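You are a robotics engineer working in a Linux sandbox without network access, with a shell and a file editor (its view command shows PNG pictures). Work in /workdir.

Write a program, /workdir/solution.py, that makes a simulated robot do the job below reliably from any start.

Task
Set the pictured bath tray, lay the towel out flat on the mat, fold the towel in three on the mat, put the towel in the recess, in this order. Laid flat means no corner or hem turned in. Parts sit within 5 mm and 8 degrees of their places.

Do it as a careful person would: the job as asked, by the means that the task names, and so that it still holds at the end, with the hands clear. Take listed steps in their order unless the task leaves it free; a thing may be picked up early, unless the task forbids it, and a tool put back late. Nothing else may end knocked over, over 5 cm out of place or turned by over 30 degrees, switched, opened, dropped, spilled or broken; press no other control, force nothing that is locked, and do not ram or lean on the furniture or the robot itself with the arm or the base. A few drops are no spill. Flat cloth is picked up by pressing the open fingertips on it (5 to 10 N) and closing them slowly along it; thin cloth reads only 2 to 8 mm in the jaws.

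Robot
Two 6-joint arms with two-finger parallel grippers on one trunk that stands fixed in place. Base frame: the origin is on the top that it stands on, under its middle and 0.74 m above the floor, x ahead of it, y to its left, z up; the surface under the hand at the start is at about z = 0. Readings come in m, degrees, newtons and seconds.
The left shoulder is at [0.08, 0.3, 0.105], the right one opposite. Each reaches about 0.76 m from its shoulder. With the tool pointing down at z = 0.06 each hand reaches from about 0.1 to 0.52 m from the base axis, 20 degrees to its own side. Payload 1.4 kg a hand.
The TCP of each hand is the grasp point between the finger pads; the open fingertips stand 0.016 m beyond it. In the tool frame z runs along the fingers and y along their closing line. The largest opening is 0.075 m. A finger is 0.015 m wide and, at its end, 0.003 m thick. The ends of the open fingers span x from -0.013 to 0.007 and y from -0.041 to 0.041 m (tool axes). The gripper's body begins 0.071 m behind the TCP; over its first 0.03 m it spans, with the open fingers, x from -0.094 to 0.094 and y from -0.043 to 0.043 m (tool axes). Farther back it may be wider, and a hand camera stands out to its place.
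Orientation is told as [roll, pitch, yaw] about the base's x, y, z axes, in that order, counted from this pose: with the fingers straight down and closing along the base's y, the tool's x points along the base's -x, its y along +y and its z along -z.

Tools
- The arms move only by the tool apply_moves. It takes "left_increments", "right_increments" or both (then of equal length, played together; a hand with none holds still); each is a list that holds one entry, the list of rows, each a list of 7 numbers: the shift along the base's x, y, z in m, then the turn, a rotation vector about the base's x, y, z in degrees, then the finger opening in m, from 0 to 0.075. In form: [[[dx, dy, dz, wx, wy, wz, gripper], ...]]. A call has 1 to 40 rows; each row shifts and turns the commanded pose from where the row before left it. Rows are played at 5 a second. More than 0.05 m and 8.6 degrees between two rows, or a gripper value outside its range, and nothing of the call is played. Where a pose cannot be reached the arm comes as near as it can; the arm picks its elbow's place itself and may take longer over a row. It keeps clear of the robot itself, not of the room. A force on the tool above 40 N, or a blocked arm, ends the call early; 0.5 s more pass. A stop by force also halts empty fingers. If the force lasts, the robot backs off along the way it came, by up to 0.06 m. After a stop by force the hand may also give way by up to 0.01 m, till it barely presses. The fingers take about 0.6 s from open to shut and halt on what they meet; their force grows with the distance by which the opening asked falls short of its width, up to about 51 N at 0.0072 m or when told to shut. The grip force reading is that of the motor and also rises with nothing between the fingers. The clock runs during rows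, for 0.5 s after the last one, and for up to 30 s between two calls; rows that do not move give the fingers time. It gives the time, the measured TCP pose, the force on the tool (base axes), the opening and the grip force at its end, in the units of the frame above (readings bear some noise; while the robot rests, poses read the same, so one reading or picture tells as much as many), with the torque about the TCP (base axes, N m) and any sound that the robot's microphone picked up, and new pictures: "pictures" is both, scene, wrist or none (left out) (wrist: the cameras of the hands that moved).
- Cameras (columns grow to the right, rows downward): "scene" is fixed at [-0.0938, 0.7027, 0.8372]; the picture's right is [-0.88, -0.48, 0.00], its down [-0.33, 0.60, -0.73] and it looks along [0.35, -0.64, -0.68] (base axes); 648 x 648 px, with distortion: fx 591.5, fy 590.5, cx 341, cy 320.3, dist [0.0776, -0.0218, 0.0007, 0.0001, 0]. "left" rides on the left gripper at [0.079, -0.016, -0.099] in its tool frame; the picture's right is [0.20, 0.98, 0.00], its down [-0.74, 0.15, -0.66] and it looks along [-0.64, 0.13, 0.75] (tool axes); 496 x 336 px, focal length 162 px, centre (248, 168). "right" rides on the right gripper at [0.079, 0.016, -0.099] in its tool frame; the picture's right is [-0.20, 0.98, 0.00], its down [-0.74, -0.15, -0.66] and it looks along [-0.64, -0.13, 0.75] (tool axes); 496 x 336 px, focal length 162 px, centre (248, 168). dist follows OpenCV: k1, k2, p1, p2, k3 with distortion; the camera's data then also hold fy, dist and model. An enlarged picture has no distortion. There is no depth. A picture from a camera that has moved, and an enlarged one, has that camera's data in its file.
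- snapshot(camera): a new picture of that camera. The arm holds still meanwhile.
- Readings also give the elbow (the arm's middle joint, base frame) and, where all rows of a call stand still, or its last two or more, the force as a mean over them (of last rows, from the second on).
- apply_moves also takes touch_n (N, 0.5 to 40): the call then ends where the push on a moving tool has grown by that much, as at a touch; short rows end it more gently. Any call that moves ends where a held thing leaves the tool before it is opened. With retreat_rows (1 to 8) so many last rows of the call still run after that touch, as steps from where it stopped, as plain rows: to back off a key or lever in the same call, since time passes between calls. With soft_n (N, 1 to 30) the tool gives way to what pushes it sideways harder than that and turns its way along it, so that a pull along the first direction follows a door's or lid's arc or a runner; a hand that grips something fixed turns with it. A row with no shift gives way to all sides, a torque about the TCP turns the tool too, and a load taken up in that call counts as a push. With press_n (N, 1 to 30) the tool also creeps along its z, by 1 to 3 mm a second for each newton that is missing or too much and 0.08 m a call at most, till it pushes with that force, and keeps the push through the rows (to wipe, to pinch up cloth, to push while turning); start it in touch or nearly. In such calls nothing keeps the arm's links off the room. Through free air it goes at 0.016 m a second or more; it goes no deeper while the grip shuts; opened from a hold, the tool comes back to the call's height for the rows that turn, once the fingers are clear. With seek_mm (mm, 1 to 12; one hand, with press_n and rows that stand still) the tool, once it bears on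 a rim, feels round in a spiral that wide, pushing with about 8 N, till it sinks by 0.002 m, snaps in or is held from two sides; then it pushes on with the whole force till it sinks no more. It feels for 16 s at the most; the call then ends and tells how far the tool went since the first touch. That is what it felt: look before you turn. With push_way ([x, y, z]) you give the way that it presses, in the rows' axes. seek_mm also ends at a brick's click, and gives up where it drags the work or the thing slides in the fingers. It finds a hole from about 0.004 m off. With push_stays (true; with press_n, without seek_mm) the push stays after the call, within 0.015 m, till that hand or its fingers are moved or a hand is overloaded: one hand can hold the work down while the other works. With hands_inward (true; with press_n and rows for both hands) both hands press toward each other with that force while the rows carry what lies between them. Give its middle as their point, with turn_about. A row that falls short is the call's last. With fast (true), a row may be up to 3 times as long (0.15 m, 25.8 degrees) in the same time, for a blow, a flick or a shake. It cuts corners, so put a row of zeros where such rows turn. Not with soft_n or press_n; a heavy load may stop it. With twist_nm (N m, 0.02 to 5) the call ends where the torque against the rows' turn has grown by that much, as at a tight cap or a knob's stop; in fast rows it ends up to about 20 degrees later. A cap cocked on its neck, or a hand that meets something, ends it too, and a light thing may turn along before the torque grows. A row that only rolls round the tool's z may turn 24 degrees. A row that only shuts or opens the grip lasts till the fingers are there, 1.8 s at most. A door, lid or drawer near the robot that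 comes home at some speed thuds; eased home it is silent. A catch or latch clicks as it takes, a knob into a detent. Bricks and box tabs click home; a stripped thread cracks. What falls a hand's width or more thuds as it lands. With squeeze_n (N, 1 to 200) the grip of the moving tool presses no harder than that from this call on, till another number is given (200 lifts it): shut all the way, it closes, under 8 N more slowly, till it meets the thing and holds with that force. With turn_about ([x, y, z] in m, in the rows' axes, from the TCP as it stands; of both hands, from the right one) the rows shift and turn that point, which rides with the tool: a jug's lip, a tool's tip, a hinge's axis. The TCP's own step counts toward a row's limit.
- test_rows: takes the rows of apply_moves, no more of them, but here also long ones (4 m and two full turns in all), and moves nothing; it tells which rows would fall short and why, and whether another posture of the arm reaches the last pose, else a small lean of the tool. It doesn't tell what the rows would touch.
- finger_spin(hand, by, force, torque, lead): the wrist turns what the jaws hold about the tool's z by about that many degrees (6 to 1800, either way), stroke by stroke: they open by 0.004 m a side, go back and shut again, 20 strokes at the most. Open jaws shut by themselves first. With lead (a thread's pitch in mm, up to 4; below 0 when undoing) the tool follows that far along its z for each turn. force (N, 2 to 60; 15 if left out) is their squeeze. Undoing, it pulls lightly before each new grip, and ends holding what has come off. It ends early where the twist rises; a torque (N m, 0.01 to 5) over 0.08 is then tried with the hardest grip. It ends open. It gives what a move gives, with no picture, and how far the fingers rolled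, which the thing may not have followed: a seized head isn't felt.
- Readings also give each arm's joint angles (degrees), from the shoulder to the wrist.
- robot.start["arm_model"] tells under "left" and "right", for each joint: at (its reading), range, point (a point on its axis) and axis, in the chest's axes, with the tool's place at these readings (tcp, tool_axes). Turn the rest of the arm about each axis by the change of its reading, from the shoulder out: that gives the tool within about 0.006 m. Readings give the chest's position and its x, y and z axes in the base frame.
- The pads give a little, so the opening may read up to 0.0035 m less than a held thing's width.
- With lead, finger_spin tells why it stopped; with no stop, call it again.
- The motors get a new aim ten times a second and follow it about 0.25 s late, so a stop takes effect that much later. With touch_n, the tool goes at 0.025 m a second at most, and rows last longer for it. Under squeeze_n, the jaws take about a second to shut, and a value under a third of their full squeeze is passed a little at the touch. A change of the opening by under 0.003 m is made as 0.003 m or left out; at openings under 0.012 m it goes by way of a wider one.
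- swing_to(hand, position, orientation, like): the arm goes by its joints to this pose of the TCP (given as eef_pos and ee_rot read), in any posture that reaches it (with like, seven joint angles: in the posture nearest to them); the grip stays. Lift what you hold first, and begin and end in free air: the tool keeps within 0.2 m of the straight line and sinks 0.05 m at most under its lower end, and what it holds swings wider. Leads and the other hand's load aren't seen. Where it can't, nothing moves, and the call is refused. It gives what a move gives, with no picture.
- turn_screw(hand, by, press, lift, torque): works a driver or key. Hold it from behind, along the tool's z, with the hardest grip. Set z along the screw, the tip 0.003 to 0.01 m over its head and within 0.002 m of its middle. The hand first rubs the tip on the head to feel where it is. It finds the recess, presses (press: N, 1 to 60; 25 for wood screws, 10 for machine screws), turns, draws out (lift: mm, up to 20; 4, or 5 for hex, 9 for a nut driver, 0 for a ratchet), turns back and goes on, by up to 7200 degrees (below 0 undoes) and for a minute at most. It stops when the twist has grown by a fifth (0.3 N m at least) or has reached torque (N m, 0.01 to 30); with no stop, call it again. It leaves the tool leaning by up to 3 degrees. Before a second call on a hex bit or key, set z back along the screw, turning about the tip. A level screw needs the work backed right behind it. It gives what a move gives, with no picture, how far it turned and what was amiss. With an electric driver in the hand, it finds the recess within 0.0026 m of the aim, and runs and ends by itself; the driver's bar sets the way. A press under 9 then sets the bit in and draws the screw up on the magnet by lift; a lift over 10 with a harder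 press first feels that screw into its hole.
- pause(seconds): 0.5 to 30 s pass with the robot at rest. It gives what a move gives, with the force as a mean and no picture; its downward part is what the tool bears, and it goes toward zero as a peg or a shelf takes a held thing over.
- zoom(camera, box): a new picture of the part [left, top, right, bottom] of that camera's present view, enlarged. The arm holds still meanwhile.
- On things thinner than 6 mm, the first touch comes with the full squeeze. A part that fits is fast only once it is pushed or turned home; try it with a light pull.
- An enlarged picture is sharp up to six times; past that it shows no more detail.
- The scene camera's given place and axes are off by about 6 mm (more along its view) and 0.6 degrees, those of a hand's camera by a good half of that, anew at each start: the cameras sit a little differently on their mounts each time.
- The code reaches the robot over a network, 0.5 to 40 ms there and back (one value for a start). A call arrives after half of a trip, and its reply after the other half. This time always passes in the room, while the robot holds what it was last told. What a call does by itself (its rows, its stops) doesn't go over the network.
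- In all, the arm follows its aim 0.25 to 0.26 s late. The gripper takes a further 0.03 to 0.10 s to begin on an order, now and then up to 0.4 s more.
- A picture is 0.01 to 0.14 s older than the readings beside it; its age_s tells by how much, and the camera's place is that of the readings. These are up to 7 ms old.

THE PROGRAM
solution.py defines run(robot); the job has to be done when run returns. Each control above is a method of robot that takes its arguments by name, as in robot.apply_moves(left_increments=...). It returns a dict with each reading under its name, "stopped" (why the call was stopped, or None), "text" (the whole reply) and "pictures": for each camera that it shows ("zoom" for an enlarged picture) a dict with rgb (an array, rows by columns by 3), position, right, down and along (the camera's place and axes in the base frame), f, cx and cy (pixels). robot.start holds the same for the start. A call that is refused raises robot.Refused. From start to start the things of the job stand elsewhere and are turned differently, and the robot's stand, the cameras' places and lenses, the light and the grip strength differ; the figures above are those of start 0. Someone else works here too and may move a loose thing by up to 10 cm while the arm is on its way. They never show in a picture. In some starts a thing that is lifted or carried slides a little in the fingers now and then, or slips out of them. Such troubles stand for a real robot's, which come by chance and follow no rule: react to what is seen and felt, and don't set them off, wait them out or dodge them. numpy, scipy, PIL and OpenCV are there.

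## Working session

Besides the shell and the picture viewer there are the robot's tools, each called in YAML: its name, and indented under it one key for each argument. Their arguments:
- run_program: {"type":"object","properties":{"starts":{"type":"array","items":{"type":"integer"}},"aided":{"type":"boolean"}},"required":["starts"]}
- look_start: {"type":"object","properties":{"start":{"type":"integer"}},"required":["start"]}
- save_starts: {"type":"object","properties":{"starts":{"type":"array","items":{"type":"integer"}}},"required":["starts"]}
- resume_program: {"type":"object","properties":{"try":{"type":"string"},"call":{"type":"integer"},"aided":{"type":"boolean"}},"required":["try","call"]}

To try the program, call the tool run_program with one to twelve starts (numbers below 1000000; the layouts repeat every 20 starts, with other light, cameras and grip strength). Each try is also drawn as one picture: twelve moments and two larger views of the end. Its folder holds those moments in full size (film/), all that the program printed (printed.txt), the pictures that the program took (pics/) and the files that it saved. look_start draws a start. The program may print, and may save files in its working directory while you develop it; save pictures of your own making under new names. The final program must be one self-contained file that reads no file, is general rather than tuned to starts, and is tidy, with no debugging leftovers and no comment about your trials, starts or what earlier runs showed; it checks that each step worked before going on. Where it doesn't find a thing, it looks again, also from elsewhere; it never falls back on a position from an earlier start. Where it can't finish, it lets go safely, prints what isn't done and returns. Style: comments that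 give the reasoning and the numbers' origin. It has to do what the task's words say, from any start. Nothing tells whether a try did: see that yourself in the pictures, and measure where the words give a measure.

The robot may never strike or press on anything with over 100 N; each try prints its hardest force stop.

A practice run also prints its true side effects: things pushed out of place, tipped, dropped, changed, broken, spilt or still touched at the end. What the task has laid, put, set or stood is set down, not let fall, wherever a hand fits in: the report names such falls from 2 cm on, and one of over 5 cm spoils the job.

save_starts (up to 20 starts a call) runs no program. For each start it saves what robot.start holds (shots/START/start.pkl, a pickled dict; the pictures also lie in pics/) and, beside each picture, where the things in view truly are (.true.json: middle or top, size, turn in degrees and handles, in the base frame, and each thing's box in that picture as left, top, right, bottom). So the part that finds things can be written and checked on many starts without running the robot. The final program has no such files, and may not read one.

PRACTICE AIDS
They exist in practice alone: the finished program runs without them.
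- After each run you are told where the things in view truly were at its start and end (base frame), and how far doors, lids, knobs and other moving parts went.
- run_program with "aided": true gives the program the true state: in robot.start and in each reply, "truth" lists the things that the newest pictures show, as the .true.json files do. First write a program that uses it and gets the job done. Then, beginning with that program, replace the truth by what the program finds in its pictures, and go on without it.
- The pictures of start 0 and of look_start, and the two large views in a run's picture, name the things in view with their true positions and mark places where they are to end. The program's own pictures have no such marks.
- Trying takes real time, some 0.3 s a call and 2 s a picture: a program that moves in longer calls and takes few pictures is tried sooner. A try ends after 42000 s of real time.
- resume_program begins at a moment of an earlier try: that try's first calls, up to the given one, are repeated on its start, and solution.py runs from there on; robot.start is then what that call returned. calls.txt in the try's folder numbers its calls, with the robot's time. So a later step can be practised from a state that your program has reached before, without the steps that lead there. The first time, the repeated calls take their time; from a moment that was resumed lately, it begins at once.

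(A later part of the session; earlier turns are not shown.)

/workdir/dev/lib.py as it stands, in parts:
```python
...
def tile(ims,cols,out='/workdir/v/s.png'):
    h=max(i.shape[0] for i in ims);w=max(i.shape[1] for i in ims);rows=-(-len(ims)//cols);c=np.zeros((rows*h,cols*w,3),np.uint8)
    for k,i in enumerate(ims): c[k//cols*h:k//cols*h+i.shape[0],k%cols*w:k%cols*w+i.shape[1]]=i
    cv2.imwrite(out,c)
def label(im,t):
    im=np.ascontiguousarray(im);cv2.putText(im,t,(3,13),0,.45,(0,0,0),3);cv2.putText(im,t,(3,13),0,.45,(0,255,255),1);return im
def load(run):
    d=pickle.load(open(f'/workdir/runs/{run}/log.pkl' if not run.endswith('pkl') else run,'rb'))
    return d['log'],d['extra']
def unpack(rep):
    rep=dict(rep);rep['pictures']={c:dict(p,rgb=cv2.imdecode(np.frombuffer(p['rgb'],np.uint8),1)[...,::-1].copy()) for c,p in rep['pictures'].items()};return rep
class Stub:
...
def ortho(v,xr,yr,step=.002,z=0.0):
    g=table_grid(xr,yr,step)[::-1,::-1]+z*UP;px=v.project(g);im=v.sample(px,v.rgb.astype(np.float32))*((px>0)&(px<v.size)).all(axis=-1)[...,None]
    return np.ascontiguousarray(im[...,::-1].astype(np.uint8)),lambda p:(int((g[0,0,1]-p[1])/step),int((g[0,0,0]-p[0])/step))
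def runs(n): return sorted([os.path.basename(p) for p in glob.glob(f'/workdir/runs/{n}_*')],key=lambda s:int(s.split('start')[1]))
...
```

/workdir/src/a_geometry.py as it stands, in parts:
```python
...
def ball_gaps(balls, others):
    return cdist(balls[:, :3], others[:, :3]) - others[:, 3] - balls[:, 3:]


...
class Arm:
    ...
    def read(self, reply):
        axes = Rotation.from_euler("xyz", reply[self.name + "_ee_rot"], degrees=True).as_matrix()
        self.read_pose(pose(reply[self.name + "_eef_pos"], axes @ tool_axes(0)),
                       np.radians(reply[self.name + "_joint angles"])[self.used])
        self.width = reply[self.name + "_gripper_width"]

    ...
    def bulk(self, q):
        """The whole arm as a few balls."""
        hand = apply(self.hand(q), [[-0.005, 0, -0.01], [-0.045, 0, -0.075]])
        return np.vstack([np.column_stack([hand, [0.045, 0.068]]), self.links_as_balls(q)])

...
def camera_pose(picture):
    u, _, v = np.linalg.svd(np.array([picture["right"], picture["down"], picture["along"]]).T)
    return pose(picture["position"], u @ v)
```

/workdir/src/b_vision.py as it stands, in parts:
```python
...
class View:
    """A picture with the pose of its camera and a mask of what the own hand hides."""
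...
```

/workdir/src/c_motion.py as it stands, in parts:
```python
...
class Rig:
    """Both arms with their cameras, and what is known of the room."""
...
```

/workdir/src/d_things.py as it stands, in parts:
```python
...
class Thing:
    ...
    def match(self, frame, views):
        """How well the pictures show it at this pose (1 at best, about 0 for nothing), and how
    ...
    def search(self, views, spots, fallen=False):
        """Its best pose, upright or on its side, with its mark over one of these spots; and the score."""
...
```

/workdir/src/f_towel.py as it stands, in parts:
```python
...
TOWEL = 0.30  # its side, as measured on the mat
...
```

```bash
cd /workdir; cat > dev/t23.py <<'E'
from lib import *
import collections
for run in runs(sys.argv[1]):
    log,_=load(run)
    for k,(n,kw,r,w) in enumerate(log):
        if n=='apply_moves' and ('short by' in r['text'] or r['stopped']):
            t=r['text'];m=re.findall(r'[^.\n]*short by [\d.]+ m[^\n]*',t)
            print(run[4:],k,r['stopped'] and r['stopped'][:60],[x[:200] for x in m][:1], np.round(r['left_eef_pos'],2),np.round(r['right_eef_pos'],2))
E
cd dev; python3 t23.py 011 | cut -c1-330 | head -40
```

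```text
start1 37 None ['right hand out of reach, approached as far as the arm can: row 16 (row 16: the arm would meet the other arm; short by 0.017 m and 1.0 degrees)'] [0.45 0.29 0.12] [0.25 0.15 0.14]
start1 39 None ['left hand out of reach, approached as far as the arm can: row 2 (row 2: the arm would meet the other arm; short by 0.027 m and 1.0 degrees)'] [0.44 0.29 0.1 ] [0.25 0.14 0.14]
start1 48 None ['right hand out of reach, approached as far as the arm can: row 16 (row 16: the arm would meet the other arm; short by 0.013 m and 1.0 degrees)'] [0.44 0.29 0.11] [0.25 0.15 0.14]
start1 50 None ['left hand out of reach, approached as far as the arm can: row 1 (row 1: the arm would meet the other arm; short by 0.007 m and 0.0 degrees)'] [0.44 0.29 0.11] [0.25 0.15 0.14]
start1 59 None ['right hand out of reach, approached as far as the arm can: row 17 (row 17: the arm would meet the other arm; short by 0.029 m and 1.0 degrees)'] [0.44 0.29 0.12] [0.24 0.15 0.14]
start1 61 None ['left hand out of reach, approached as far as the arm can: row 1 (row 1: the arm would meet the other arm; short by 0.009 m and 0.0 degrees)'] [0.44 0.29 0.11] [0.24 0.15 0.14]
start2 47 None ['right hand out of reach, approached as far as the arm can: row 2 (row 2: the arm would meet the other arm; short by 0.017 m and 0.0 degrees)'] [0.49 0.05 0.05] [ 0.36 -0.09  0.02]
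start2 48 None ['left hand out of reach, approached as far as the arm can: row 1 (row 1: the arm would meet the other arm; short by 0.005 m and 1.0 degrees)'] [0.49 0.05 0.03] [ 0.36 -0.09  0.02]
start2 49 None ['right hand out of reach, approached as far as the arm can: row 1 (row 1: the arm would meet the other arm; short by 0.004 m and 0.0 degrees)'] [0.49 0.05 0.03] [ 0.36 -0.09  0.02]
start2 51 None ['left hand out of reach, approached as far as the arm can: row 3 (row 3: the arm would meet the other arm; short by 0.025 m and 3.0 degrees)'] [0.48 0.06 0.08] [ 0.36 -0.09  0.02]
start2 53 None ['right hand out of reach, approached as far as the arm can: row 3 (row 3: the arm would meet the other arm; short by 0.02 m and 0.0 degrees)'] [0.48 0.06 0.07] [ 0.36 -0.09  0.06]
start3 82 None ["right hand out of reach, approached as far as the arm can: row 1 (row 1: the arm can't take that pose from this posture; short by 0.0 m and 6.0 degrees)"] [0.51 0.18 0.15] [ 0.52 -0.01  0.03]
start3 129 None ['right hand out of reach, approached as far as the arm can: row 11 (row 11: joint 4 at its end (1 is at the shoulder); short by 0.039 m and 5.0 degrees)'] [0.31 0.2  0.29] [ 0.31 -0.04  0.28]
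start3 162 stopped in row 3 (left hand): the held thing left the tool;  [] [0.37 0.24 0.03] [ 0.29 -0.3   0.24]
start4 37 None ['right hand out of reach, approached as far as the arm can: row 15 (row 15: the arm would meet the other arm; short by 0.01 m and 1.0 degrees)'] [0.43 0.26 0.12] [0.22 0.12 0.13]
start4 39 None ['left hand out of reach, approached as far as the arm can: row 2 (row 2: the arm would meet the other arm; short by 0.022 m and 1.0 degrees)'] [0.42 0.26 0.09] [0.22 0.12 0.13]
start4 41 None ['right hand out of reach, approached as far as the arm can: row 6 (row 6: the arm would meet the other arm; short by 0.01 m and 2.0 degrees)'] [0.43 0.26 0.09] [0.22 0.11 0.13]
start4 47 None ['right hand out of reach, approached as far as the arm can: row 15 (row 15: the arm would meet the other arm; short by 0.02 m and 1.0 degrees)'] [0.43 0.26 0.11] [0.22 0.11 0.13]
start4 49 None ['left hand out of reach, approached as far as the arm can: row 2 (row 2: the arm would meet the other arm; short by 0.027 m and 1.0 degrees)'] [0.42 0.26 0.09] [0.22 0.11 0.13]
start6 50 None ['left hand out of reach, approached as far as the arm can: row 12 (row 12: joint 4 at its end (1 is at the shoulder); short by 0.0 m and 0.0 degrees)'] [0.25 0.18 0.38] [ 0.26 -0.04  0.36]
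start7 37 None ['right hand out of reach, approached as far as the arm can: row 15 (row 15: the arm would meet the other arm; short by 0.006 m and 0.0 degrees)'] [0.45 0.23 0.12] [0.24 0.12 0.13]
start8 38 None ['right hand out of reach, approached as far as the arm can: row 16 (row 16: the arm would meet the other arm; short by 0.01 m and 0.0 degrees)'] [0.46 0.24 0.11] [0.26 0.11 0.13]
start8 48 None ['right hand out of reach, approached as far as the arm can: row 16 (row 16: the arm would meet the other arm; short by 0.008 m and 0.0 degrees)'] [0.47 0.24 0.11] [0.26 0.11 0.13]
start8 58 None ['right hand out of reach, approached as far as the arm can: row 15 (row 15: the arm would meet the other arm; short by 0.005 m and 0.0 degrees)'] [0.47 0.24 0.11] [0.26 0.11 0.13]
start9 75 None ['left hand out of reach, approached as far as the arm can: row 11 (row 11: joint 4 at its end (1 is at the shoulder); short by 0.0 m and 0.0 degrees)'] [0.25 0.3  0.37] [0.25 0.05 0.38]
start9 95 None ['right hand out of reach, approached as far as the arm can: row 18 (row 18: the arm would meet the other arm; short by 0.018 m and 2.0 degrees)'] [0.51 0.29 0.12] [0.31 0.19 0.17]
start9 97 None ['left hand out of reach, approached as far as the arm can: row 3 (row 3: the arm would meet the other arm; short by 0.004 m and 0.0 degrees)'] [0.51 0.29 0.09] [0.31 0.19 0.17]
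start9 110 None ['right hand out of reach, approached as far as the arm can: row 23 (row 23: the arm would meet the other arm; short by 0.009 m and 2.0 degrees)'] [0.51 0.3  0.12] [0.29 0.22 0.15]
start9 124 None ['right hand out of reach, approached as far as the arm can: row 24 (row 24: the arm would meet the other arm; short by 0.009 m and 2.0 degrees)'] [0.5  0.3  0.11] [0.27 0.24 0.14]
start9 140 None ['right hand out of reach, approached as far as the arm can: row 20 (row 20: the arm would meet the other arm; short by 0.009 m and 1.0 degrees)'] [0.5  0.29 0.12] [0.28 0.22 0.15]
start11 37 None ['right hand out of reach, approached as far as the arm can: row 15 (row 15: the arm would meet the other arm; short by 0.015 m and 1.0 degrees)'] [0.46 0.24 0.11] [0.26 0.11 0.13]
start11 49 None ['right hand out of reach, approached as far as the arm can: row 16 (row 16: the arm would meet the other arm; short by 0.007 m and 0.0 degrees)'] [0.45 0.25 0.12] [0.25 0.12 0.12]
start11 63 None ['right hand out of reach, approached as far as the arm can: row 16 (row 16: the arm would meet the other arm; short by 0.009 m and 0.0 degrees)'] [0.46 0.24 0.11] [0.25 0.12 0.12]
```

```bash
cd /workdir; for i in 6 7 8 9 10 11; do echo == $i; grep -E "TOWEL|TROUBLE|FLAT|FOLDED|span" runs/011_start$i/notes.txt | sed -E 's/\| open ([0-9.]+) top ([0-9.]+).*/|\1 \2/; s/TOWEL True//; s/size //; s/at \[.*\] (-?[0-9]+)/y\1/; s/TROUBLE (.{25}).*/! \1/; s/fill //; s/blunt //; s/ True / /' | cut -c1-110; done
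```

```text
== 6
[21 41s]  1 0.285 [0.138 0.255] 0.726 0.0472 y-8 |0.31 0.057
[36 72s]  1 0.349 [0.146 0.354] 0.608 0.0833 y-16 |0.38 0.048
[50 95s] span 0.204 False 1
[52 100s] ! a pose on the way is out 
[62 116s]  1 0.736 [0.301 0.252] 0.872 0.0422 y4 |0.77 0.024
[74 139s] span 0.239 1
[90 164s]  3 False 0.91 [0.296 0.298] 0.93 0.0201 y3 |0.96 0.027
[100 182s] span 0.222 -1
[112 202s]  1 0.955 [0.295 0.3  ] 0.972 0.0094 y0 |1.0 0.015
[112 202s] FLAT
[123 217s] ! the fingers have no hold 
[132 232s]  1 0.931 [0.297 0.295] 0.955 0.0182 y-2 |0.98 0.013
[158 267s]  1 0.622 [0.204 0.297] 0.925 0.0274 y-1 |0.65 0.029
[181 300s]  1 0.245 [0.095 0.299] 0.778 0.0234 y0 |0.27 0.066
[181 300s] FOLDED
[206 339s]  1 0.483 [0.3   0.193] 0.751 0.0716 y3 |0.5 0.054
== 7
[21 42s]  1 0.374 [0.213 0.254] 0.622 0.0631 y3 |0.39 0.065
[35 78s]  1 0.823 [0.297 0.285] 0.875 0.0458 y26 |0.85 0.031
[37 90s] ! a move was cut short by t
[48 107s]  2 0.824 [0.294 0.29 ] 0.871 0.0474 y25 |0.85 0.031
[59 128s] span 0.23 -1
[71 148s]  1 0.952 [0.298 0.299] 0.961 0.0137 y0 |0.98 0.008
[71 148s] FLAT
[95 178s]  1 0.561 [0.176 0.31 ] 0.926 0.0227 y2 |0.59 0.025
[121 211s]  3 0.318 [0.152 0.386] 0.486 0.0586 y-1 |0.27 0.046
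    note('FLAT');stage='fold';o=th.fold(o)
== 8
[22 39s]  1 0.338 [0.194 0.251] 0.625 0.0605 y7 |0.36 0.064
[36 73s]  1 0.781 [0.293 0.292] 0.82 0.0703 y25 |0.81 0.033
[38 84s] ! a move was cut short by t
[46 98s]  1 0.79 [0.297 0.292] 0.822 0.0701 y24 |0.81 0.033
[48 107s] ! a move was cut short by t
[56 120s]  1 0.79 [0.296 0.292] 0.823 0.07 y25 |0.81 0.033
[58 129s] ! a move was cut short by t
[66 142s]  1 0.791 [0.296 0.292] 0.824 0.0697 y24 |0.81 0.033
[80 171s]  1 0.927 [0.31  0.293] 0.919 0.0216 y-34 |0.97 0.011
[94 202s]  1 0.916 [0.295 0.302] 0.925 0.0231 y39 |0.96 0.018
[107 225s] span 0.224 -1
[118 244s]  1 0.944 [0.298 0.303] 0.94 0.0243 y-2 |0.98 0.018
[131 265s] span 0.242 1
[149 292s]  3 False 0.937 [0.298 0.294] 0.962 0.0136 y5 |0.98 0.011
[149 292s] FLAT
[178 338s]  2 0.606 [0.192 0.3  ] 0.944 0.0307 y4 |0.65 0.017
[204 384s]  1 0.322 [0.102 0.307] 0.93 0.0121 y4 |0.36 0.03
[204 384s] FOLDED
[232 424s]  1 0.352 [0.298 0.116] 0.92 0.0141 y2 |0.35 0.036
== 9
[21 40s]  1 0.241 [0.15 0.23] 0.628 0.0699 y-24 |0.26 0.078
[35 73s]  1 0.339 [0.163 0.326] 0.574 0.0905 y-9 |0.36 0.055
[47 101s] span 0.294 False -1
[62 124s]  2 0.482 [0.227 0.361] 0.529 0.131 y4 |0.51 0.041
[75 148s] span 0.234 False 1
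[93 177s]  3 False 0.889 [0.295 0.293] 0.925 0.0523 y10 |0.94 0.037
[95 190s] ! a move was cut short by t
[108 218s]  3 0.911 [0.296 0.294] 0.942 0.0345 y10 |0.94 0.037
[110 232s] ! a move was cut short by t
[122 257s]  3 0.907 [0.296 0.293] 0.942 0.0352 y10 |0.94 0.037
[124 272s] ! a move was cut short by t
[138 300s]  3 0.908 [0.296 0.293] 0.942 0.0351 y10 |0.94 0.037
[140 309s] ! a move was cut short by t
[152 327s]  3 False 0.894 [0.297 0.293] 0.924 0.0548 y10 |0.94 0.037
[156 334s] ! the towel is no longer wh
[170 355s]  3 False 0.891 [0.296 0.293] 0.925 0.0533 y10 |0.94 0.037
== 10
[22 45s]  1 0.217 [0.131 0.236] 0.636 0.058 y-4 |0.24 0.084
[36 82s]  1 0.638 [0.288 0.292] 0.684 0.087 y34 |0.68 0.042
[40 87s] ! the towel is no longer wh
[48 101s]  1 0.639 [0.287 0.292] 0.687 0.086 y34 |0.68 0.042
[52 107s] ! the towel is no longer wh
[60 121s]  1 0.639 [0.287 0.292] 0.686 0.0861 y34 |0.68 0.042
[64 128s] ! the towel is no longer wh
[72 142s]  1 0.639 [0.287 0.292] 0.686 0.0863 y34 |0.68 0.042
[86 173s]  1 0.712 [0.274 0.315] 0.742 0.0823 y-28 |0.76 0.028
[100 207s]  1 0.732 [0.287 0.313] 0.733 0.0623 y40 |0.77 0.027
[110 226s] span 0.216 -1
[119 243s]  1 0.941 [0.296 0.298] 0.957 0.0142 y-4 |0.98 0.014
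[132 263s] span 0.243 1
[144 284s]  1 0.952 [0.298 0.3  ] 0.959 0.0129 y2 |0.99 0.011
[144 284s] FLAT
[155 299s] ! the fingers have no hold 
[170 321s]  3 False 0.909 [0.291 0.294] 0.957 0.0167 y3 |0.98 0.01
[195 356s]  1 0.523 [0.163 0.304] 0.948 0.0132 y6 |0.56 0.027
[219 386s]  1 0.459 [0.164 0.303] 0.834 0.0504 y6 |0.49 0.03
    note('FLAT');stage='fold';o=th.fold(o)
== 11
[21 36s]  1 0.37 [0.209 0.265] 0.6 0.1004 y-20 |0.39 0.057
[35 66s]  1 0.81 [0.287 0.297] 0.856 0.0439 y23 |0.84 0.029
[37 77s] ! a move was cut short by t
[47 98s]  2 0.803 [0.284 0.298] 0.852 0.0451 y23 |0.84 0.029
[49 110s] ! a move was cut short by t
[61 134s]  2 0.803 [0.283 0.298] 0.857 0.0451 y23 |0.84 0.029
[63 145s] ! a move was cut short by t
[75 169s]  2 0.803 [0.285 0.298] 0.851 0.0453 y23 |0.84 0.029
[89 200s]  1 0.9 [0.303 0.291] 0.92 0.0268 y-34 |0.94 0.019
[106 231s]  1 0.882 [0.295 0.302] 0.89 0.0312 y40 |0.92 0.024
[116 252s] span 0.224 -1
[127 270s]  1 0.945 [0.296 0.304] 0.945 0.0194 y-1 |0.98 0.013
[131 277s] ! the towel is no longer wh
[139 291s]  1 0.947 [0.297 0.305] 0.941 0.0198 y-1 |0.98 0.013
```

```bash
cd /workdir; cat > dev/t24.py <<'E'
# tile: ortho view of the towel at each TOWEL note (+ optional peeks)
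from lib import *
def frames(run):
    log,_=load(run);notes=open(f'/workdir/runs/{run}/notes.txt').read().split('\n')
    return log,notes
def towel_tiles(run,size=200,peeks=False,after=0,upto=9999):
    log,notes=frames(run);ims=[]
    for l in notes:
        m=re.match(r'\[(\d+) ',l)
        if not m: continue
        k=int(m.group(1))
        if not after<=k<=upto: continue
        if 'TOWEL' in l or (peeks and 'PEEK' in l):
            ks=[k]
            if 'PEEK' in l and peeks>1 and log[k+1][0]=='zoom': ks.append(k+1)
            for kk in ks:
                p=list(unpack(log[kk][2])['pictures'].values())[0];im=p['rgb'][...,::-1]
                if 'TOWEL' in l:
                    v=View(p,camera_pose(p));c=np.array([float(x) for x in re.search(r'at \[(.*?)\]',l).group(1).split()])
                    im,_=ortho(v,(c[0]-.21,c[0]+.21),(c[1]-.21,c[1]+.21),.42/size);t=re.search(r'open ([\d.]+)',l).group(1)
                else:
                    h,w=im.shape[:2];im=cv2.resize(im[:,(w-h)//2:(w+h)//2],(size,size),interpolation=cv2.INTER_AREA);t=l.split()[-1]
                ims.append(label(im,f'{run.split("start")[1]}:{kk} {t}'))
    return ims
if __name__=='__main__':
    ims=[];cols=int(sys.argv[2]);size=int(sys.argv[3]);pk=int(sys.argv[4])
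    for a in sys.argv[5:]:
        s,*r=a.split(':');t=towel_tiles(f'{sys.argv[1]}_start{s}',size,pk,*map(int,r));ims+=t+[np.zeros((size,size,3),np.uint8)]*(-len(t)%cols)
    tile(ims,cols)
E
cd dev; python3 t24.py 011 10 170 0 0:0:152 1:0:123 2 3 4:0:80 5
```

```text
(no output)
```

View /workdir/v/s.png

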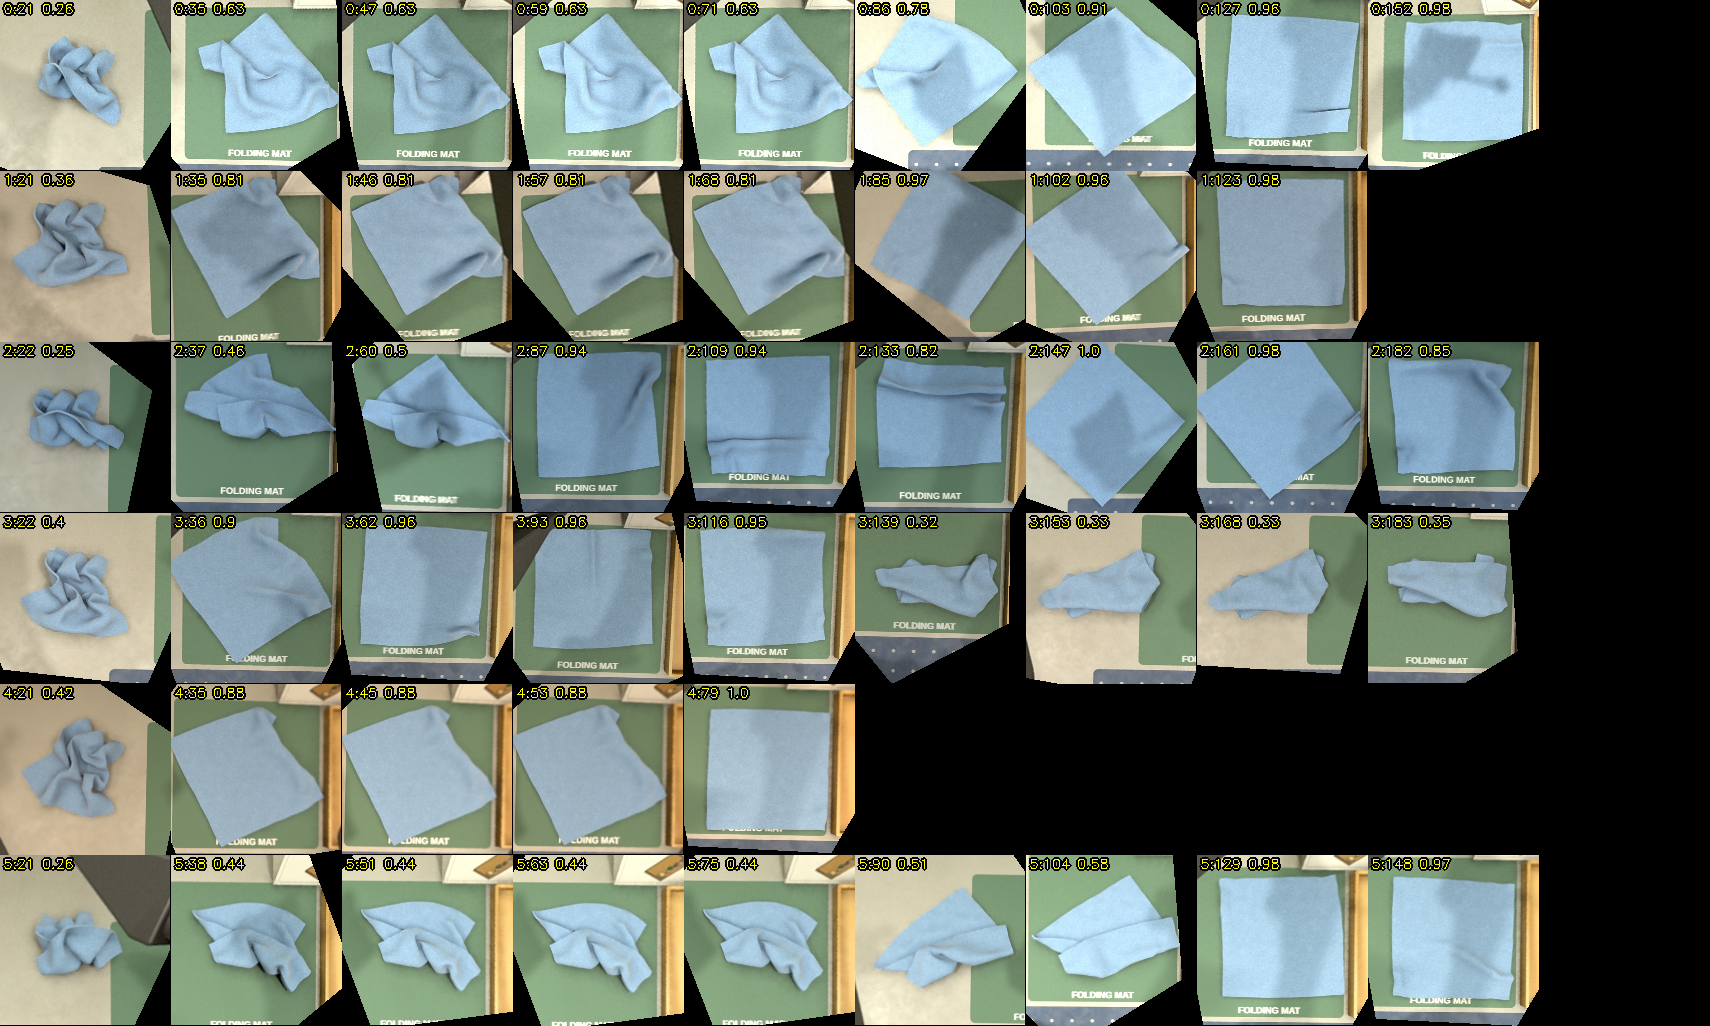

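```bash
cd /workdir/dev; python3 t24.py 011 10 190 1 0:178 4:79 6:132 7:71 8:149 10:170
```

```text
(no output)
```

View /workdir/v/s.png

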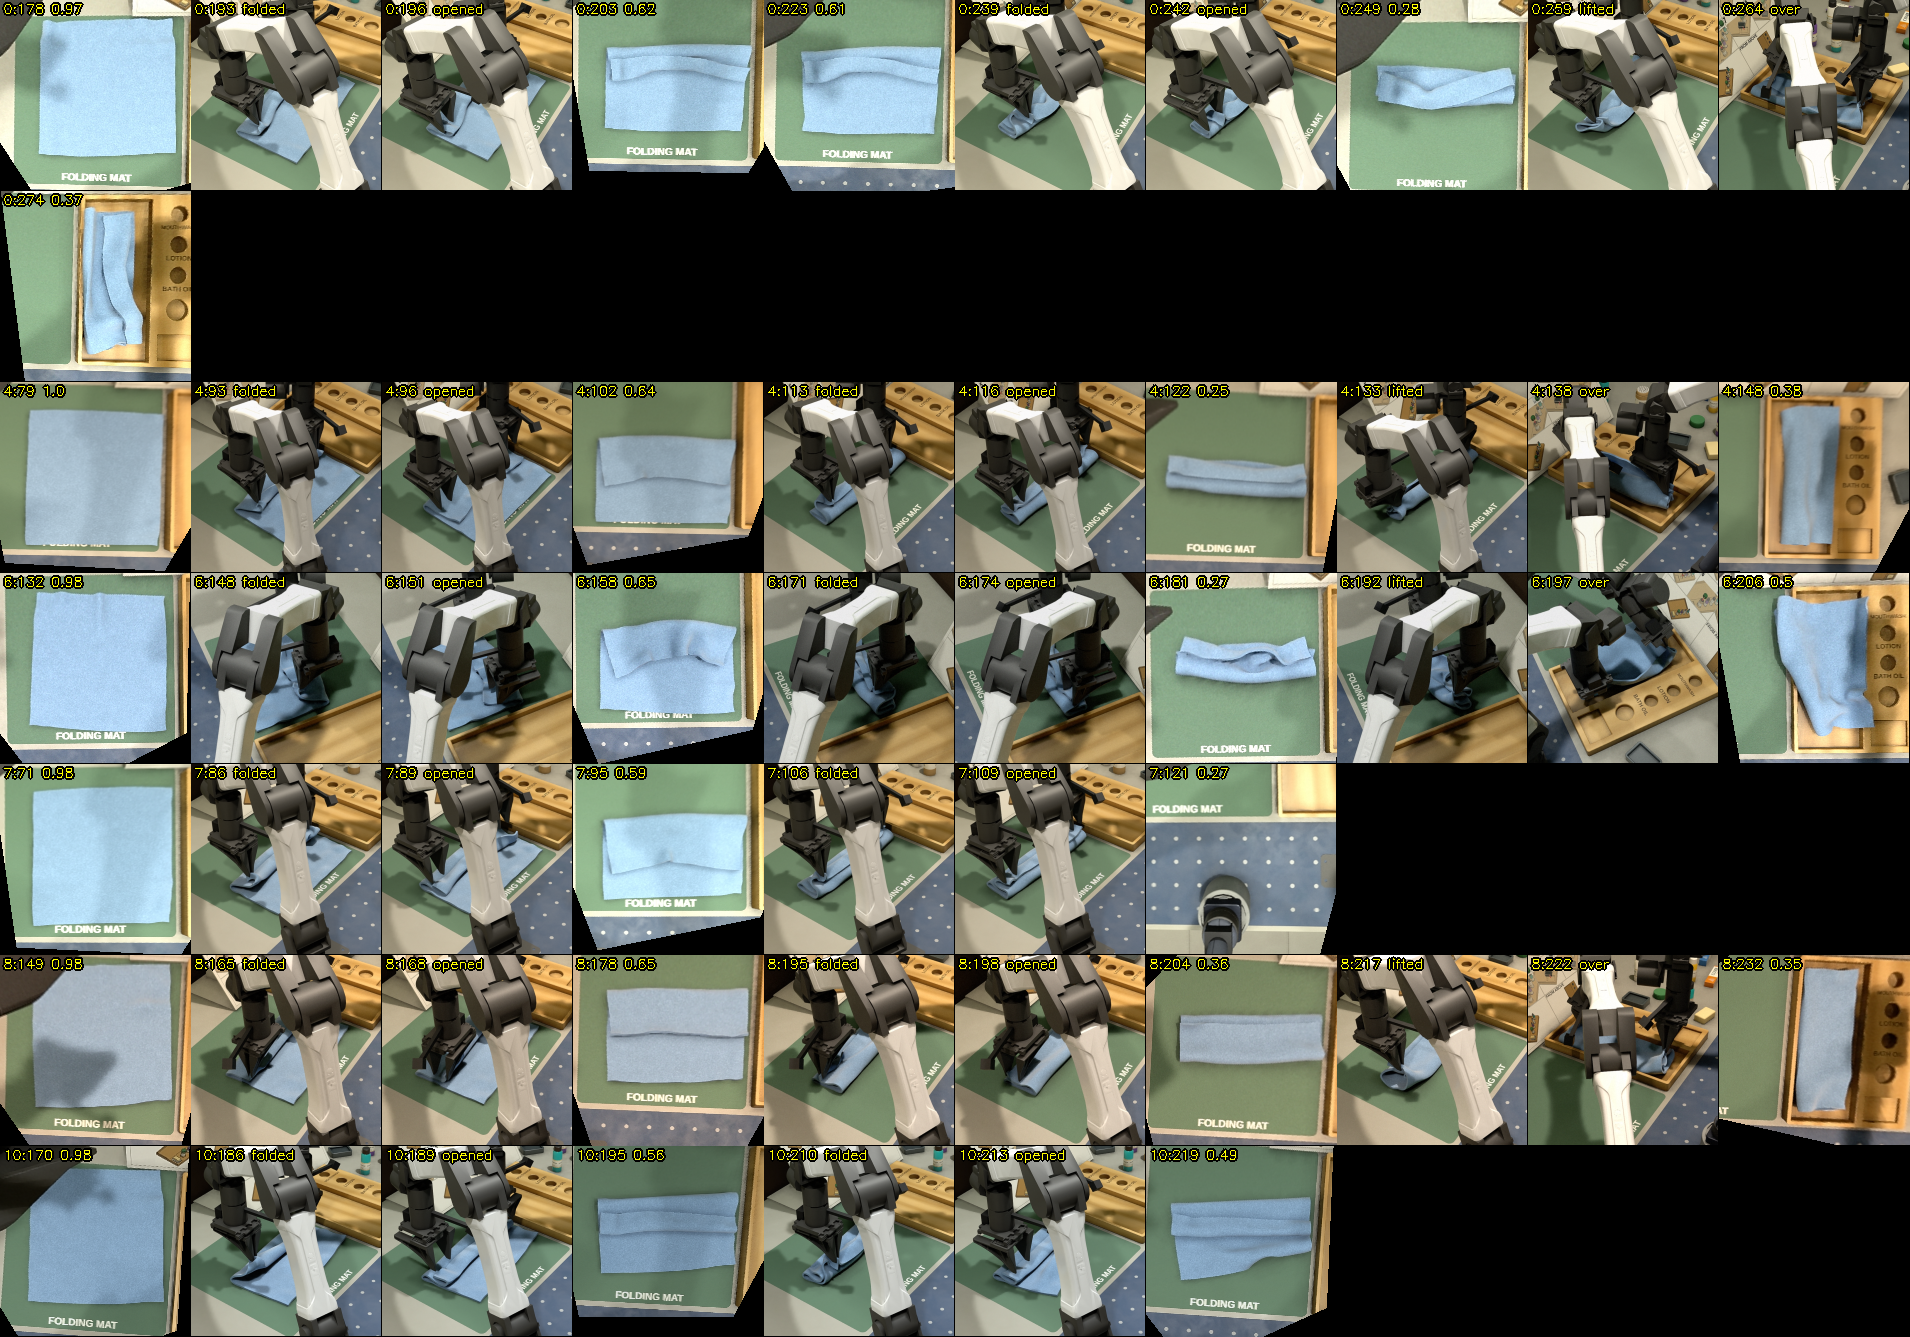

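```bash
cd /workdir/dev; python3 t24.py 011 5 380 2 8:150; sed -n '/FLAT/,$p' ../runs/011_start8/notes.txt | cut -c1-250 | sed 's/array//g'
```

```text
[149 292s] FLAT
[149 292s] pinch {'left': (([0.489, 0.21 ]), -85, 0, -1.0, 0.034), 'right': (([ 0.511, -0.056]), -265, 20, -1.0, 0.034)}
[159 308s] pressed l: tip[496. 207.   5.] F[3.5, -1.5, 3.8] w0.0342 r: tip[507. -57.   4.] F[5.6, 1.2, 6.0] w0.0338
[160 310s] shut l: tip[496. 207.   3.] F[4.3, -1.8, 8.8] w0.0034 r: tip[511. -55.   3.] F[4.3, 1.5, 8.8] w0.003
[165 317s] PEEK folded
[167 318s] released l: tip[336. 193.  19.] F[1.9, 0.2, -0.5] w0.0346 r: tip[345. -73.  16.] F[3.0, 2.5, 0.7] w0.0338
[168 318s] PEEK opened
[178 338s] TOWEL True 2 True 0.606 size [0.192 0.3  ] fill 0.944 blunt 0.0307 at [0.316 0.06 ] 4 | open 0.65 top 0.017 (214,203,4) (307,201,17) (324,-88,17) (236,-87,7)
[178 338s] pinch {'left': (([0.232, 0.191]), -86, 0, -1.0, 0.034), 'right': (([ 0.249, -0.081]), -266, 0, -1.0, 0.034)}
[189 359s] pressed l: tip[229. 193.   3.] F[-0.8, -0.4, 8.3] w0.0346 r: tip[248. -83.   2.] F[0.0, 0.5, 2.7] w0.0338
[190 362s] shut l: tip[236. 193.   3.] F[-1.0, 0.8, 9.4] w0.0038 r: tip[254. -82.   1.] F[0.6, 1.6, 8.8] w0.0023
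[195 368s] PEEK folded
[197 374s] released l: tip[388. 203.  18.] F[-0.2, 0.4, -0.6] w0.0338 r: tip[407. -72.  19.] F[0.4, 0.6, -1.6] w0.0346
[198 374s] PEEK opened
[204 384s] TOWEL True 1 True 0.322 size [0.102 0.307] fill 0.93 blunt 0.0121 at [0.369 0.06 ] 4 | open 0.36 top 0.03 (386,216,30) (322,204,22) (349,-88,25) (414,-74,19)
[204 384s] FOLDED
[204 384s]   carry -1.5707963267948966 1.8
[204 384s] pinch {'left': (([0.358, 0.201]), 4, 0, 0.0, 0.045), 'right': (([ 0.38 , -0.081]), 4, 0, 0.0, 0.045)}
[214 400s] pressed l: tip[361. 199.  10.] F[2.6, -0.4, 3.0] w0.0448 r: tip[382. -77.   9.] F[4.6, 1.6, 1.8] w0.0452
[215 402s] shut l: tip[365. 182.  10.] F[-3.3, 3.2, 6.7] w0.0065 r: tip[384. -62.  11.] F[-3.8, -4.0, 3.9] w0.0042
[217 403s] PEEK lifted
[222 408s] PEEK over
[226 413s] in l: tip[ 476. -191.   21.] F[4.3, -4.9, 5.5] w0.0042 r: tip[ 230. -192.   18.] F[-3.9, -0.8, 4.3] w0.0038
[227 414s] released l: tip[ 488. -186.   26.] F[2.9, -5.1, 5.5] w0.0445 r: tip[ 224. -189.   18.] F[2.3, -0.3, 1.7] w0.0452
[232 424s] TOWEL True 1 True 0.352 size [0.298 0.116] fill 0.92 blunt 0.0141 at [ 0.355 -0.18 ] 2 | open 0.35 top 0.036 (506,-217,29) (501,-157,15) (206,-145,23) (219,-224,29)
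```

View /workdir/v/s.png

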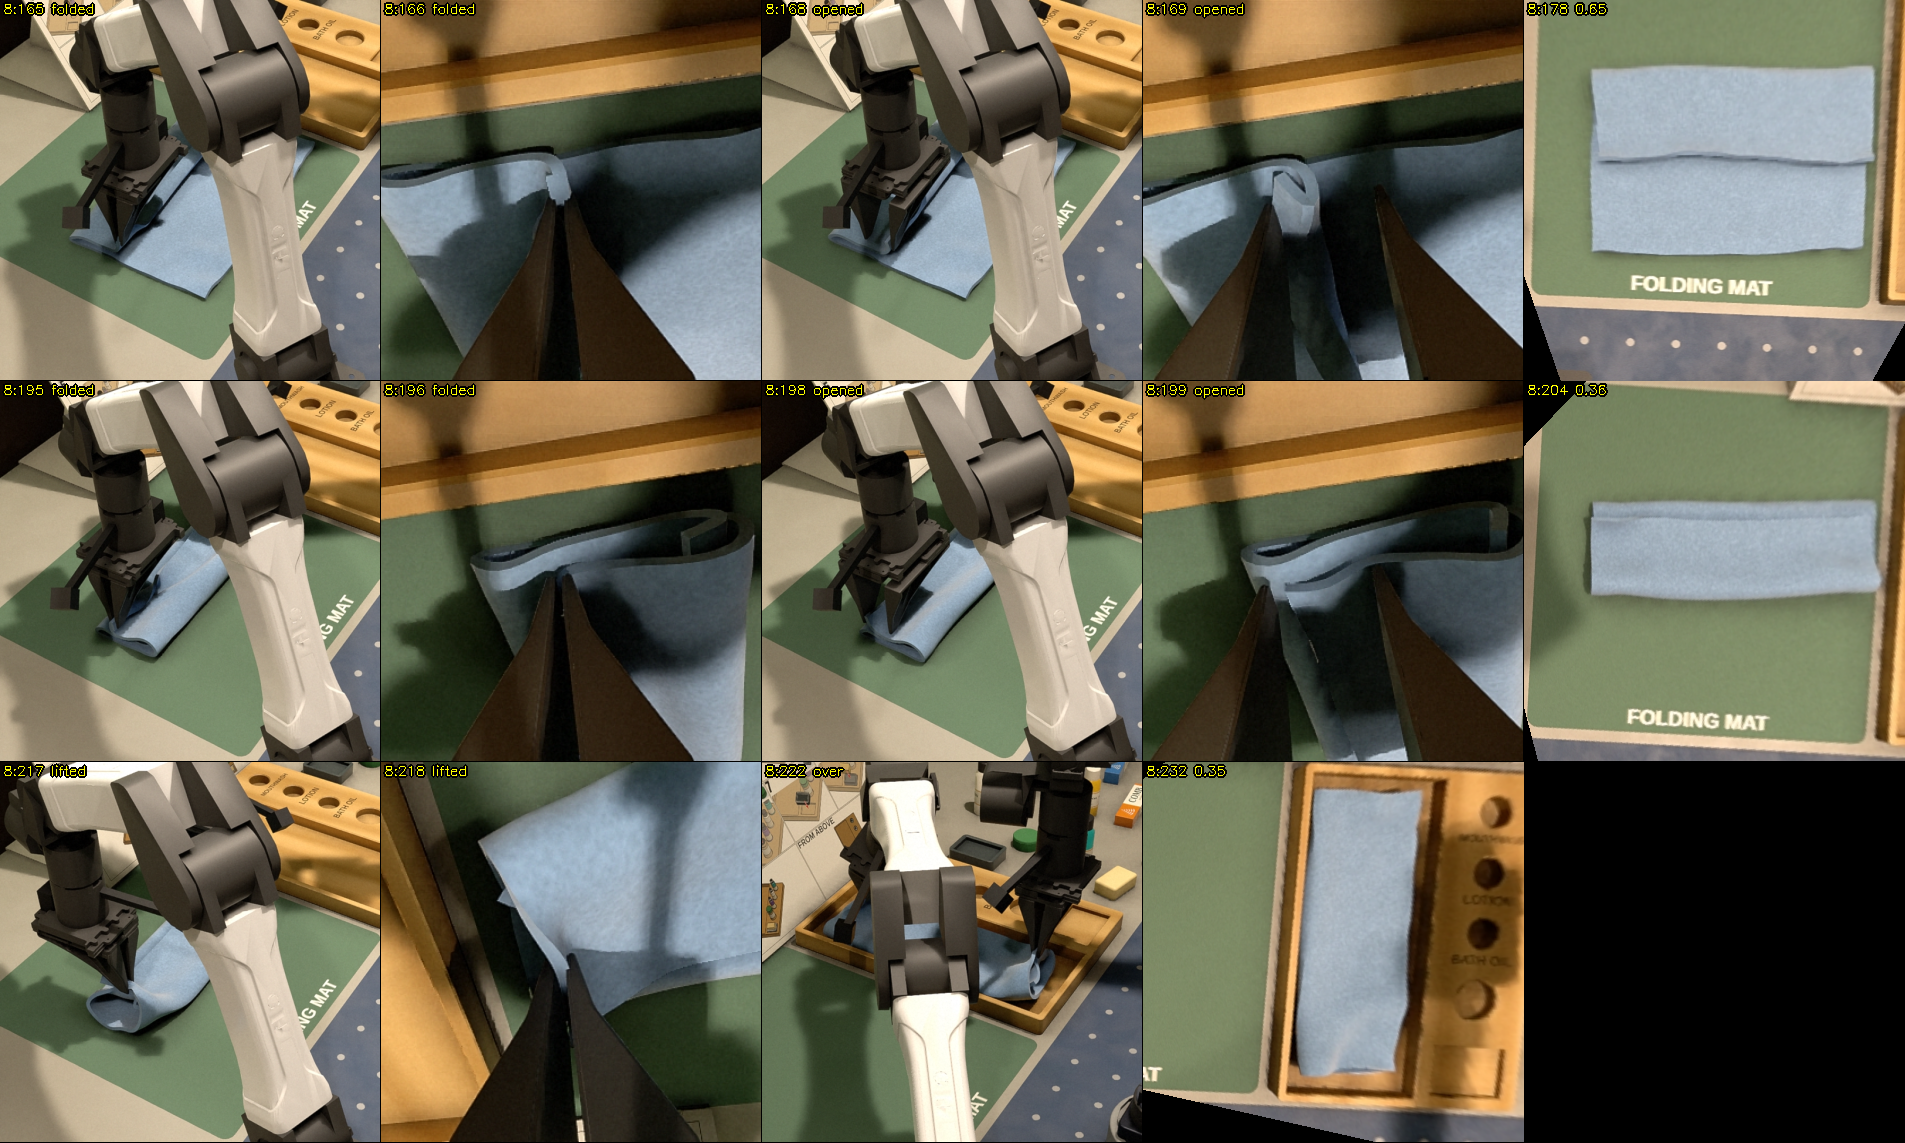

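```bash
cd /workdir/dev; cat > t25.py <<'E'
from lib import *
class S: pass
for run in runs('011'):
    log,_=load(run);st=Stub();st.start=unpack(log[0][2]);rig=Rig(st);L,R=rig.arms
    for k,(n,kw,r,w) in enumerate(log):
        if n!='apply_moves': continue
        for a in rig.arms:a.read(r)
        G=ball_gaps(L.bulk(L.q),R.bulk(R.q));i,j=np.unravel_index(G.argmin(),G.shape)
        hit='meet the other' in r['text']
        if hit or G.min()<.03: print(run[9:],k,'HIT' if hit else '   ',round(G.min()*1000),i,j,np.degrees(L.q).round(),np.degrees(R.q).round())
E
python3 t25.py | cut -c1-150 | awk '{c[$1]++; if (c[$1]<9) print}'
```

```text
0 105     28 12 7 [  8.  13.  91.  75.  88. -42.] [72. 43. 46. 84. 88. 33.]
0 106     28 12 7 [  8.  13.  91.  75.  88. -43.] [72. 43. 46. 84. 88. 33.]
1 37 HIT 10 12 7 [  7.  27.  72.  77.  92. -58.] [66. 47. 34. 81. 96. 35.]
1 38     11 12 7 [  7.  27.  72.  77.  92. -58.] [66. 47. 33. 82. 96. 36.]
1 39 HIT 11 12 7 [  7.  27.  78.  73.  92. -58.] [66. 48. 33. 83. 96. 36.]
1 48 HIT 10 12 7 [  7.  26.  76.  76.  91. -58.] [66. 48. 33. 81. 97. 36.]
1 49     10 12 7 [  7.  26.  76.  76.  91. -58.] [66. 48. 33. 81. 97. 36.]
1 50 HIT 11 12 7 [  7.  26.  76.  75.  91. -58.] [66. 48. 34. 81. 97. 36.]
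1 59 HIT 6 12 7 [  8.  24.  78.  75.  91. -70.] [67. 48. 33. 81. 97. 36.]
1 60     6 12 7 [  8.  24.  78.  75.  91. -70.] [67. 48. 33. 81. 97. 36.]
2 39     21 6 7 [ 30.  55.  23.  83.  84. -44.] [ 40.  27.  72.  80.  90. -29.]
2 40     22 6 7 [ 30.  56.  21.  82.  84. -45.] [ 40.  27.  72.  80.  90. -29.]
2 43     6 1 1 [ 31.  59.  39.  83.  83. -44.] [ 40.  29.  86.  64.  90. -30.]
2 44     12 1 1 [ 31.  56.  42.  74.  84. -45.] [ 40.  30.  88.  61.  90. -30.]
2 45     12 1 1 [ 31.  55.  47.  69.  84. -45.] [ 40.  31.  89.  59.  90. -29.]
2 46     6 1 1 [ 31.  51.  54.  64.  85. -44.] [ 40.  31.  89.  59.  90. -30.]
2 47 HIT 0 1 7 [ 31.  51.  48.  69.  85. -43.] [ 39.  31.  88.  60.  90. -30.]
2 48 HIT 4 1 1 [ 32.  56.  43.  73.  85. -43.] [ 39.  31.  88.  60.  90. -30.]
3 38     4 12 7 [  9.  22.  81.  77.  90. -49.] [71. 47. 39. 84. 90. 32.]
3 39     4 12 7 [  9.  22.  81.  77.  90. -49.] [71. 47. 39. 84. 90. 32.]
3 49     23 12 15 [ 10.  20.  97.  62.  90. -48.] [70. 55. 38. 83. 90. 31.]
3 53     29 1 1 [ 31.  -1. 129.  51.  90.  24.] [ 59.  19. 104.  52.  90. -32.]
3 54     28 1 1 [ 31.  -1. 129.  50.  90.  24.] [ 59.  20. 104.  51.  90. -32.]
3 55     25 7 7 [ 31.  -1. 129.  50.  90.  24.] [ 59.  20. 103.  53.  90. -31.]
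3 56     27 1 1 [ 31.  -1. 129.  50.  90.  24.] [ 59.  20. 104.  51.  90. -32.]
3 77     22 1 1 [14. 63. 29. 86. 90. 15.] [ 37.  65.  20.  75.  91. -54.]
4 37 HIT 7 12 7 [ 12.  29.  70.  83.  91. -55.] [66. 44. 43. 84. 92. 37.]
4 38     7 12 7 [ 12.  29.  70.  83.  91. -55.] [66. 43. 43. 84. 92. 37.]
4 39 HIT 5 12 7 [ 12.  29.  77.  77.  91. -55.] [66. 43. 43. 84. 92. 37.]
4 40     5 12 7 [ 12.  29.  77.  76.  90. -55.] [66. 43. 43. 84. 92. 37.]
4 41 HIT 5 12 7 [ 12.  28.  77.  76.  90. -55.] [66. 44. 41. 86. 92. 38.]
4 47 HIT 11 12 7 [ 12.  30.  70.  83.  89. -55.] [66. 42. 44. 84. 91. 37.]
4 48     11 12 7 [ 12.  30.  70.  83.  89. -55.] [66. 42. 44. 84. 91. 37.]
4 49 HIT 10 12 7 [ 12.  30.  74.  79.  89. -55.] [66. 42. 44. 84. 91. 37.]
5 40     20 1 1 [ 22.  34.  61.  86.  90. -89.] [ 37.  47.  38.  85.  89. -19.]
5 41     21 1 1 [ 22.  35.  61.  86.  90. -90.] [ 37.  47.  39.  85.  90. -19.]
5 44     21 1 1 [ 22.  34.  61.  86.  90. -90.] [ 37.  47.  39.  85.  90. -19.]
5 45     21 1 1 [ 22.  31.  62.  84.  91. -89.] [ 37.  47.  39.  85.  90. -19.]
5 46     21 1 1 [ 22.  31.  62.  85.  91. -90.] [ 37.  47.  39.  85.  90. -19.]
5 47     22 1 1 [ 22.  31.  62.  85.  91. -90.] [ 37.  45.  34.  85.  90. -20.]
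5 52     13 1 1 [ 22.  35.  62.  85.  90. -90.] [ 37.  49.  33.  85.  88. -20.]
5 53     13 1 1 [ 22.  35.  62.  85.  90. -90.] [ 37.  50.  33.  85.  88. -20.]
6 37     25 1 1 [14. 28. 71. 81. 90.  3.] [ 42.  52.  29.  85.  84. -27.]
6 38     26 1 1 [14. 29. 70. 81. 90.  2.] [ 42.  51.  30.  84.  85. -27.]
6 41     18 1 1 [14. 29. 86. 63. 90.  3.] [ 42.  54.  43.  73.  84. -28.]
6 42     20 1 1 [14. 30. 89. 60. 91.  3.] [ 42.  54.  48.  69.  84. -27.]
6 43     18 1 1 [14. 30. 88. 60. 91.  2.] [ 42.  54.  48.  68.  84. -28.]
6 44     18 1 1 [14. 30. 89. 60. 91.  3.] [ 42.  53.  48.  68.  84. -28.]
6 45     21 1 1 [14. 30. 88. 60. 91.  3.] [ 42.  53.  48.  68.  84. -28.]
6 46     24 1 1 [14. 30. 90. 59. 91.  3.] [ 42.  52.  52.  66.  84. -28.]
7 37 HIT -1 12 7 [ 15.  35.  60.  85.  89. -51.] [63. 43. 43. 84. 89. 43.]
7 38     -1 12 7 [ 15.  35.  60.  85.  89. -51.] [63. 43. 43. 84. 89. 43.]
7 39     6 12 7 [ 15.  33.  59.  85.  89. -51.] [63. 44. 43. 84. 89. 43.]
7 40     6 13 7 [ 15.  33.  59.  85.  89. -51.] [63. 44. 43. 84. 89. 43.]
7 41     4 13 7 [ 15.  33.  59.  85.  89. -51.] [63. 43. 43. 84. 89. 43.]
7 50     -5 12 7 [ 15.  33.  62.  83.  89. -51.] [64. 46. 41. 84. 89. 44.]
7 51     -5 12 7 [ 15.  33.  62.  84.  89. -51.] [64. 45. 41. 84. 89. 44.]
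7 54     19 12 15 [ 15.  34.  79.  66.  89. -52.] [64. 52. 47. 80. 89. 43.]
8 38 HIT 7 13 7 [ 13.  38.  57.  85.  89. -57.] [61. 46. 38. 85. 90. 40.]
8 39     7 13 7 [ 13.  38.  57.  85.  89. -57.] [61. 46. 38. 85. 90. 40.]
8 40     7 12 7 [ 13.  36.  55.  85.  89. -57.] [62. 47. 38. 87. 90. 40.]
8 41     6 12 7 [ 13.  36.  55.  85.  89. -57.] [62. 47. 37. 86. 90. 40.]
8 42     9 12 7 [ 13.  36.  55.  85.  89. -57.] [62. 45. 39. 85. 90. 40.]
8 48 HIT 9 13 7 [ 13.  37.  58.  84.  90. -56.] [61. 45. 40. 84. 90. 39.]
8 49     9 13 7 [ 13.  37.  58.  84.  90. -56.] [61. 45. 40. 84. 90. 39.]
8 50     10 12 7 [ 13.  36.  55.  85.  90. -55.] [62. 45. 41. 85. 90. 39.]
9 95 HIT -1 12 1 [   6.   39.   54.   86.   89. -100.] [ 61.  45.  38.  60.  79. -14.]
9 96     0 12 1 [   6.   39.   54.   86.   89. -100.] [ 61.  45.  38.  60.  79. -14.]
9 97 HIT -4 12 1 [   6.   39.   60.   80.   89. -100.] [ 61.  45.  38.  60.  79. -14.]
9 110 HIT -6 11 1 [  6.  43.  47.  87.  89. -78.] [ 60.  51.  32.  63.  56. -48.]
9 111     -6 11 1 [  6.  43.  47.  87.  89. -78.] [ 60.  51.  32.  63.  56. -48.]
9 112     3 12 1 [  6.  40.  51.  84.  89. -78.] [ 60.  52.  32.  63.  56. -48.]
9 124 HIT -9 10 1 [  6.  40.  53.  84.  90. -77.] [ 61.  55.  28.  62.  50. -51.]
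9 125     -10 10 1 [  6.  40.  53.  84.  90. -77.] [ 61.  56.  28.  62.  50. -52.]
11 37 HIT 7 12 7 [ 13.  37.  58.  87.  88. -57.] [62. 45. 40. 84. 93. 36.]
11 38     7 12 7 [ 13.  37.  58.  87.  88. -57.] [62. 45. 40. 84. 93. 36.]
11 39     9 13 7 [ 13.  34.  57.  85.  88. -57.] [62. 44. 40. 84. 93. 36.]
11 49 HIT 0 12 7 [ 13.  35.  60.  86.  89. -56.] [63. 47. 38. 84. 92. 37.]
11 50     0 12 7 [ 13.  35.  61.  86.  89. -56.] [63. 47. 37. 85. 93. 37.]
11 51     5 13 7 [ 13.  32.  62.  84.  89. -56.] [63. 47. 37. 85. 93. 37.]
11 52     5 13 7 [ 13.  32.  62.  85.  89. -56.] [63. 47. 37. 85. 93. 37.]
11 53     4 13 7 [ 13.  32.  62.  85.  89. -56.] [63. 46. 37. 85. 93. 37.]
```

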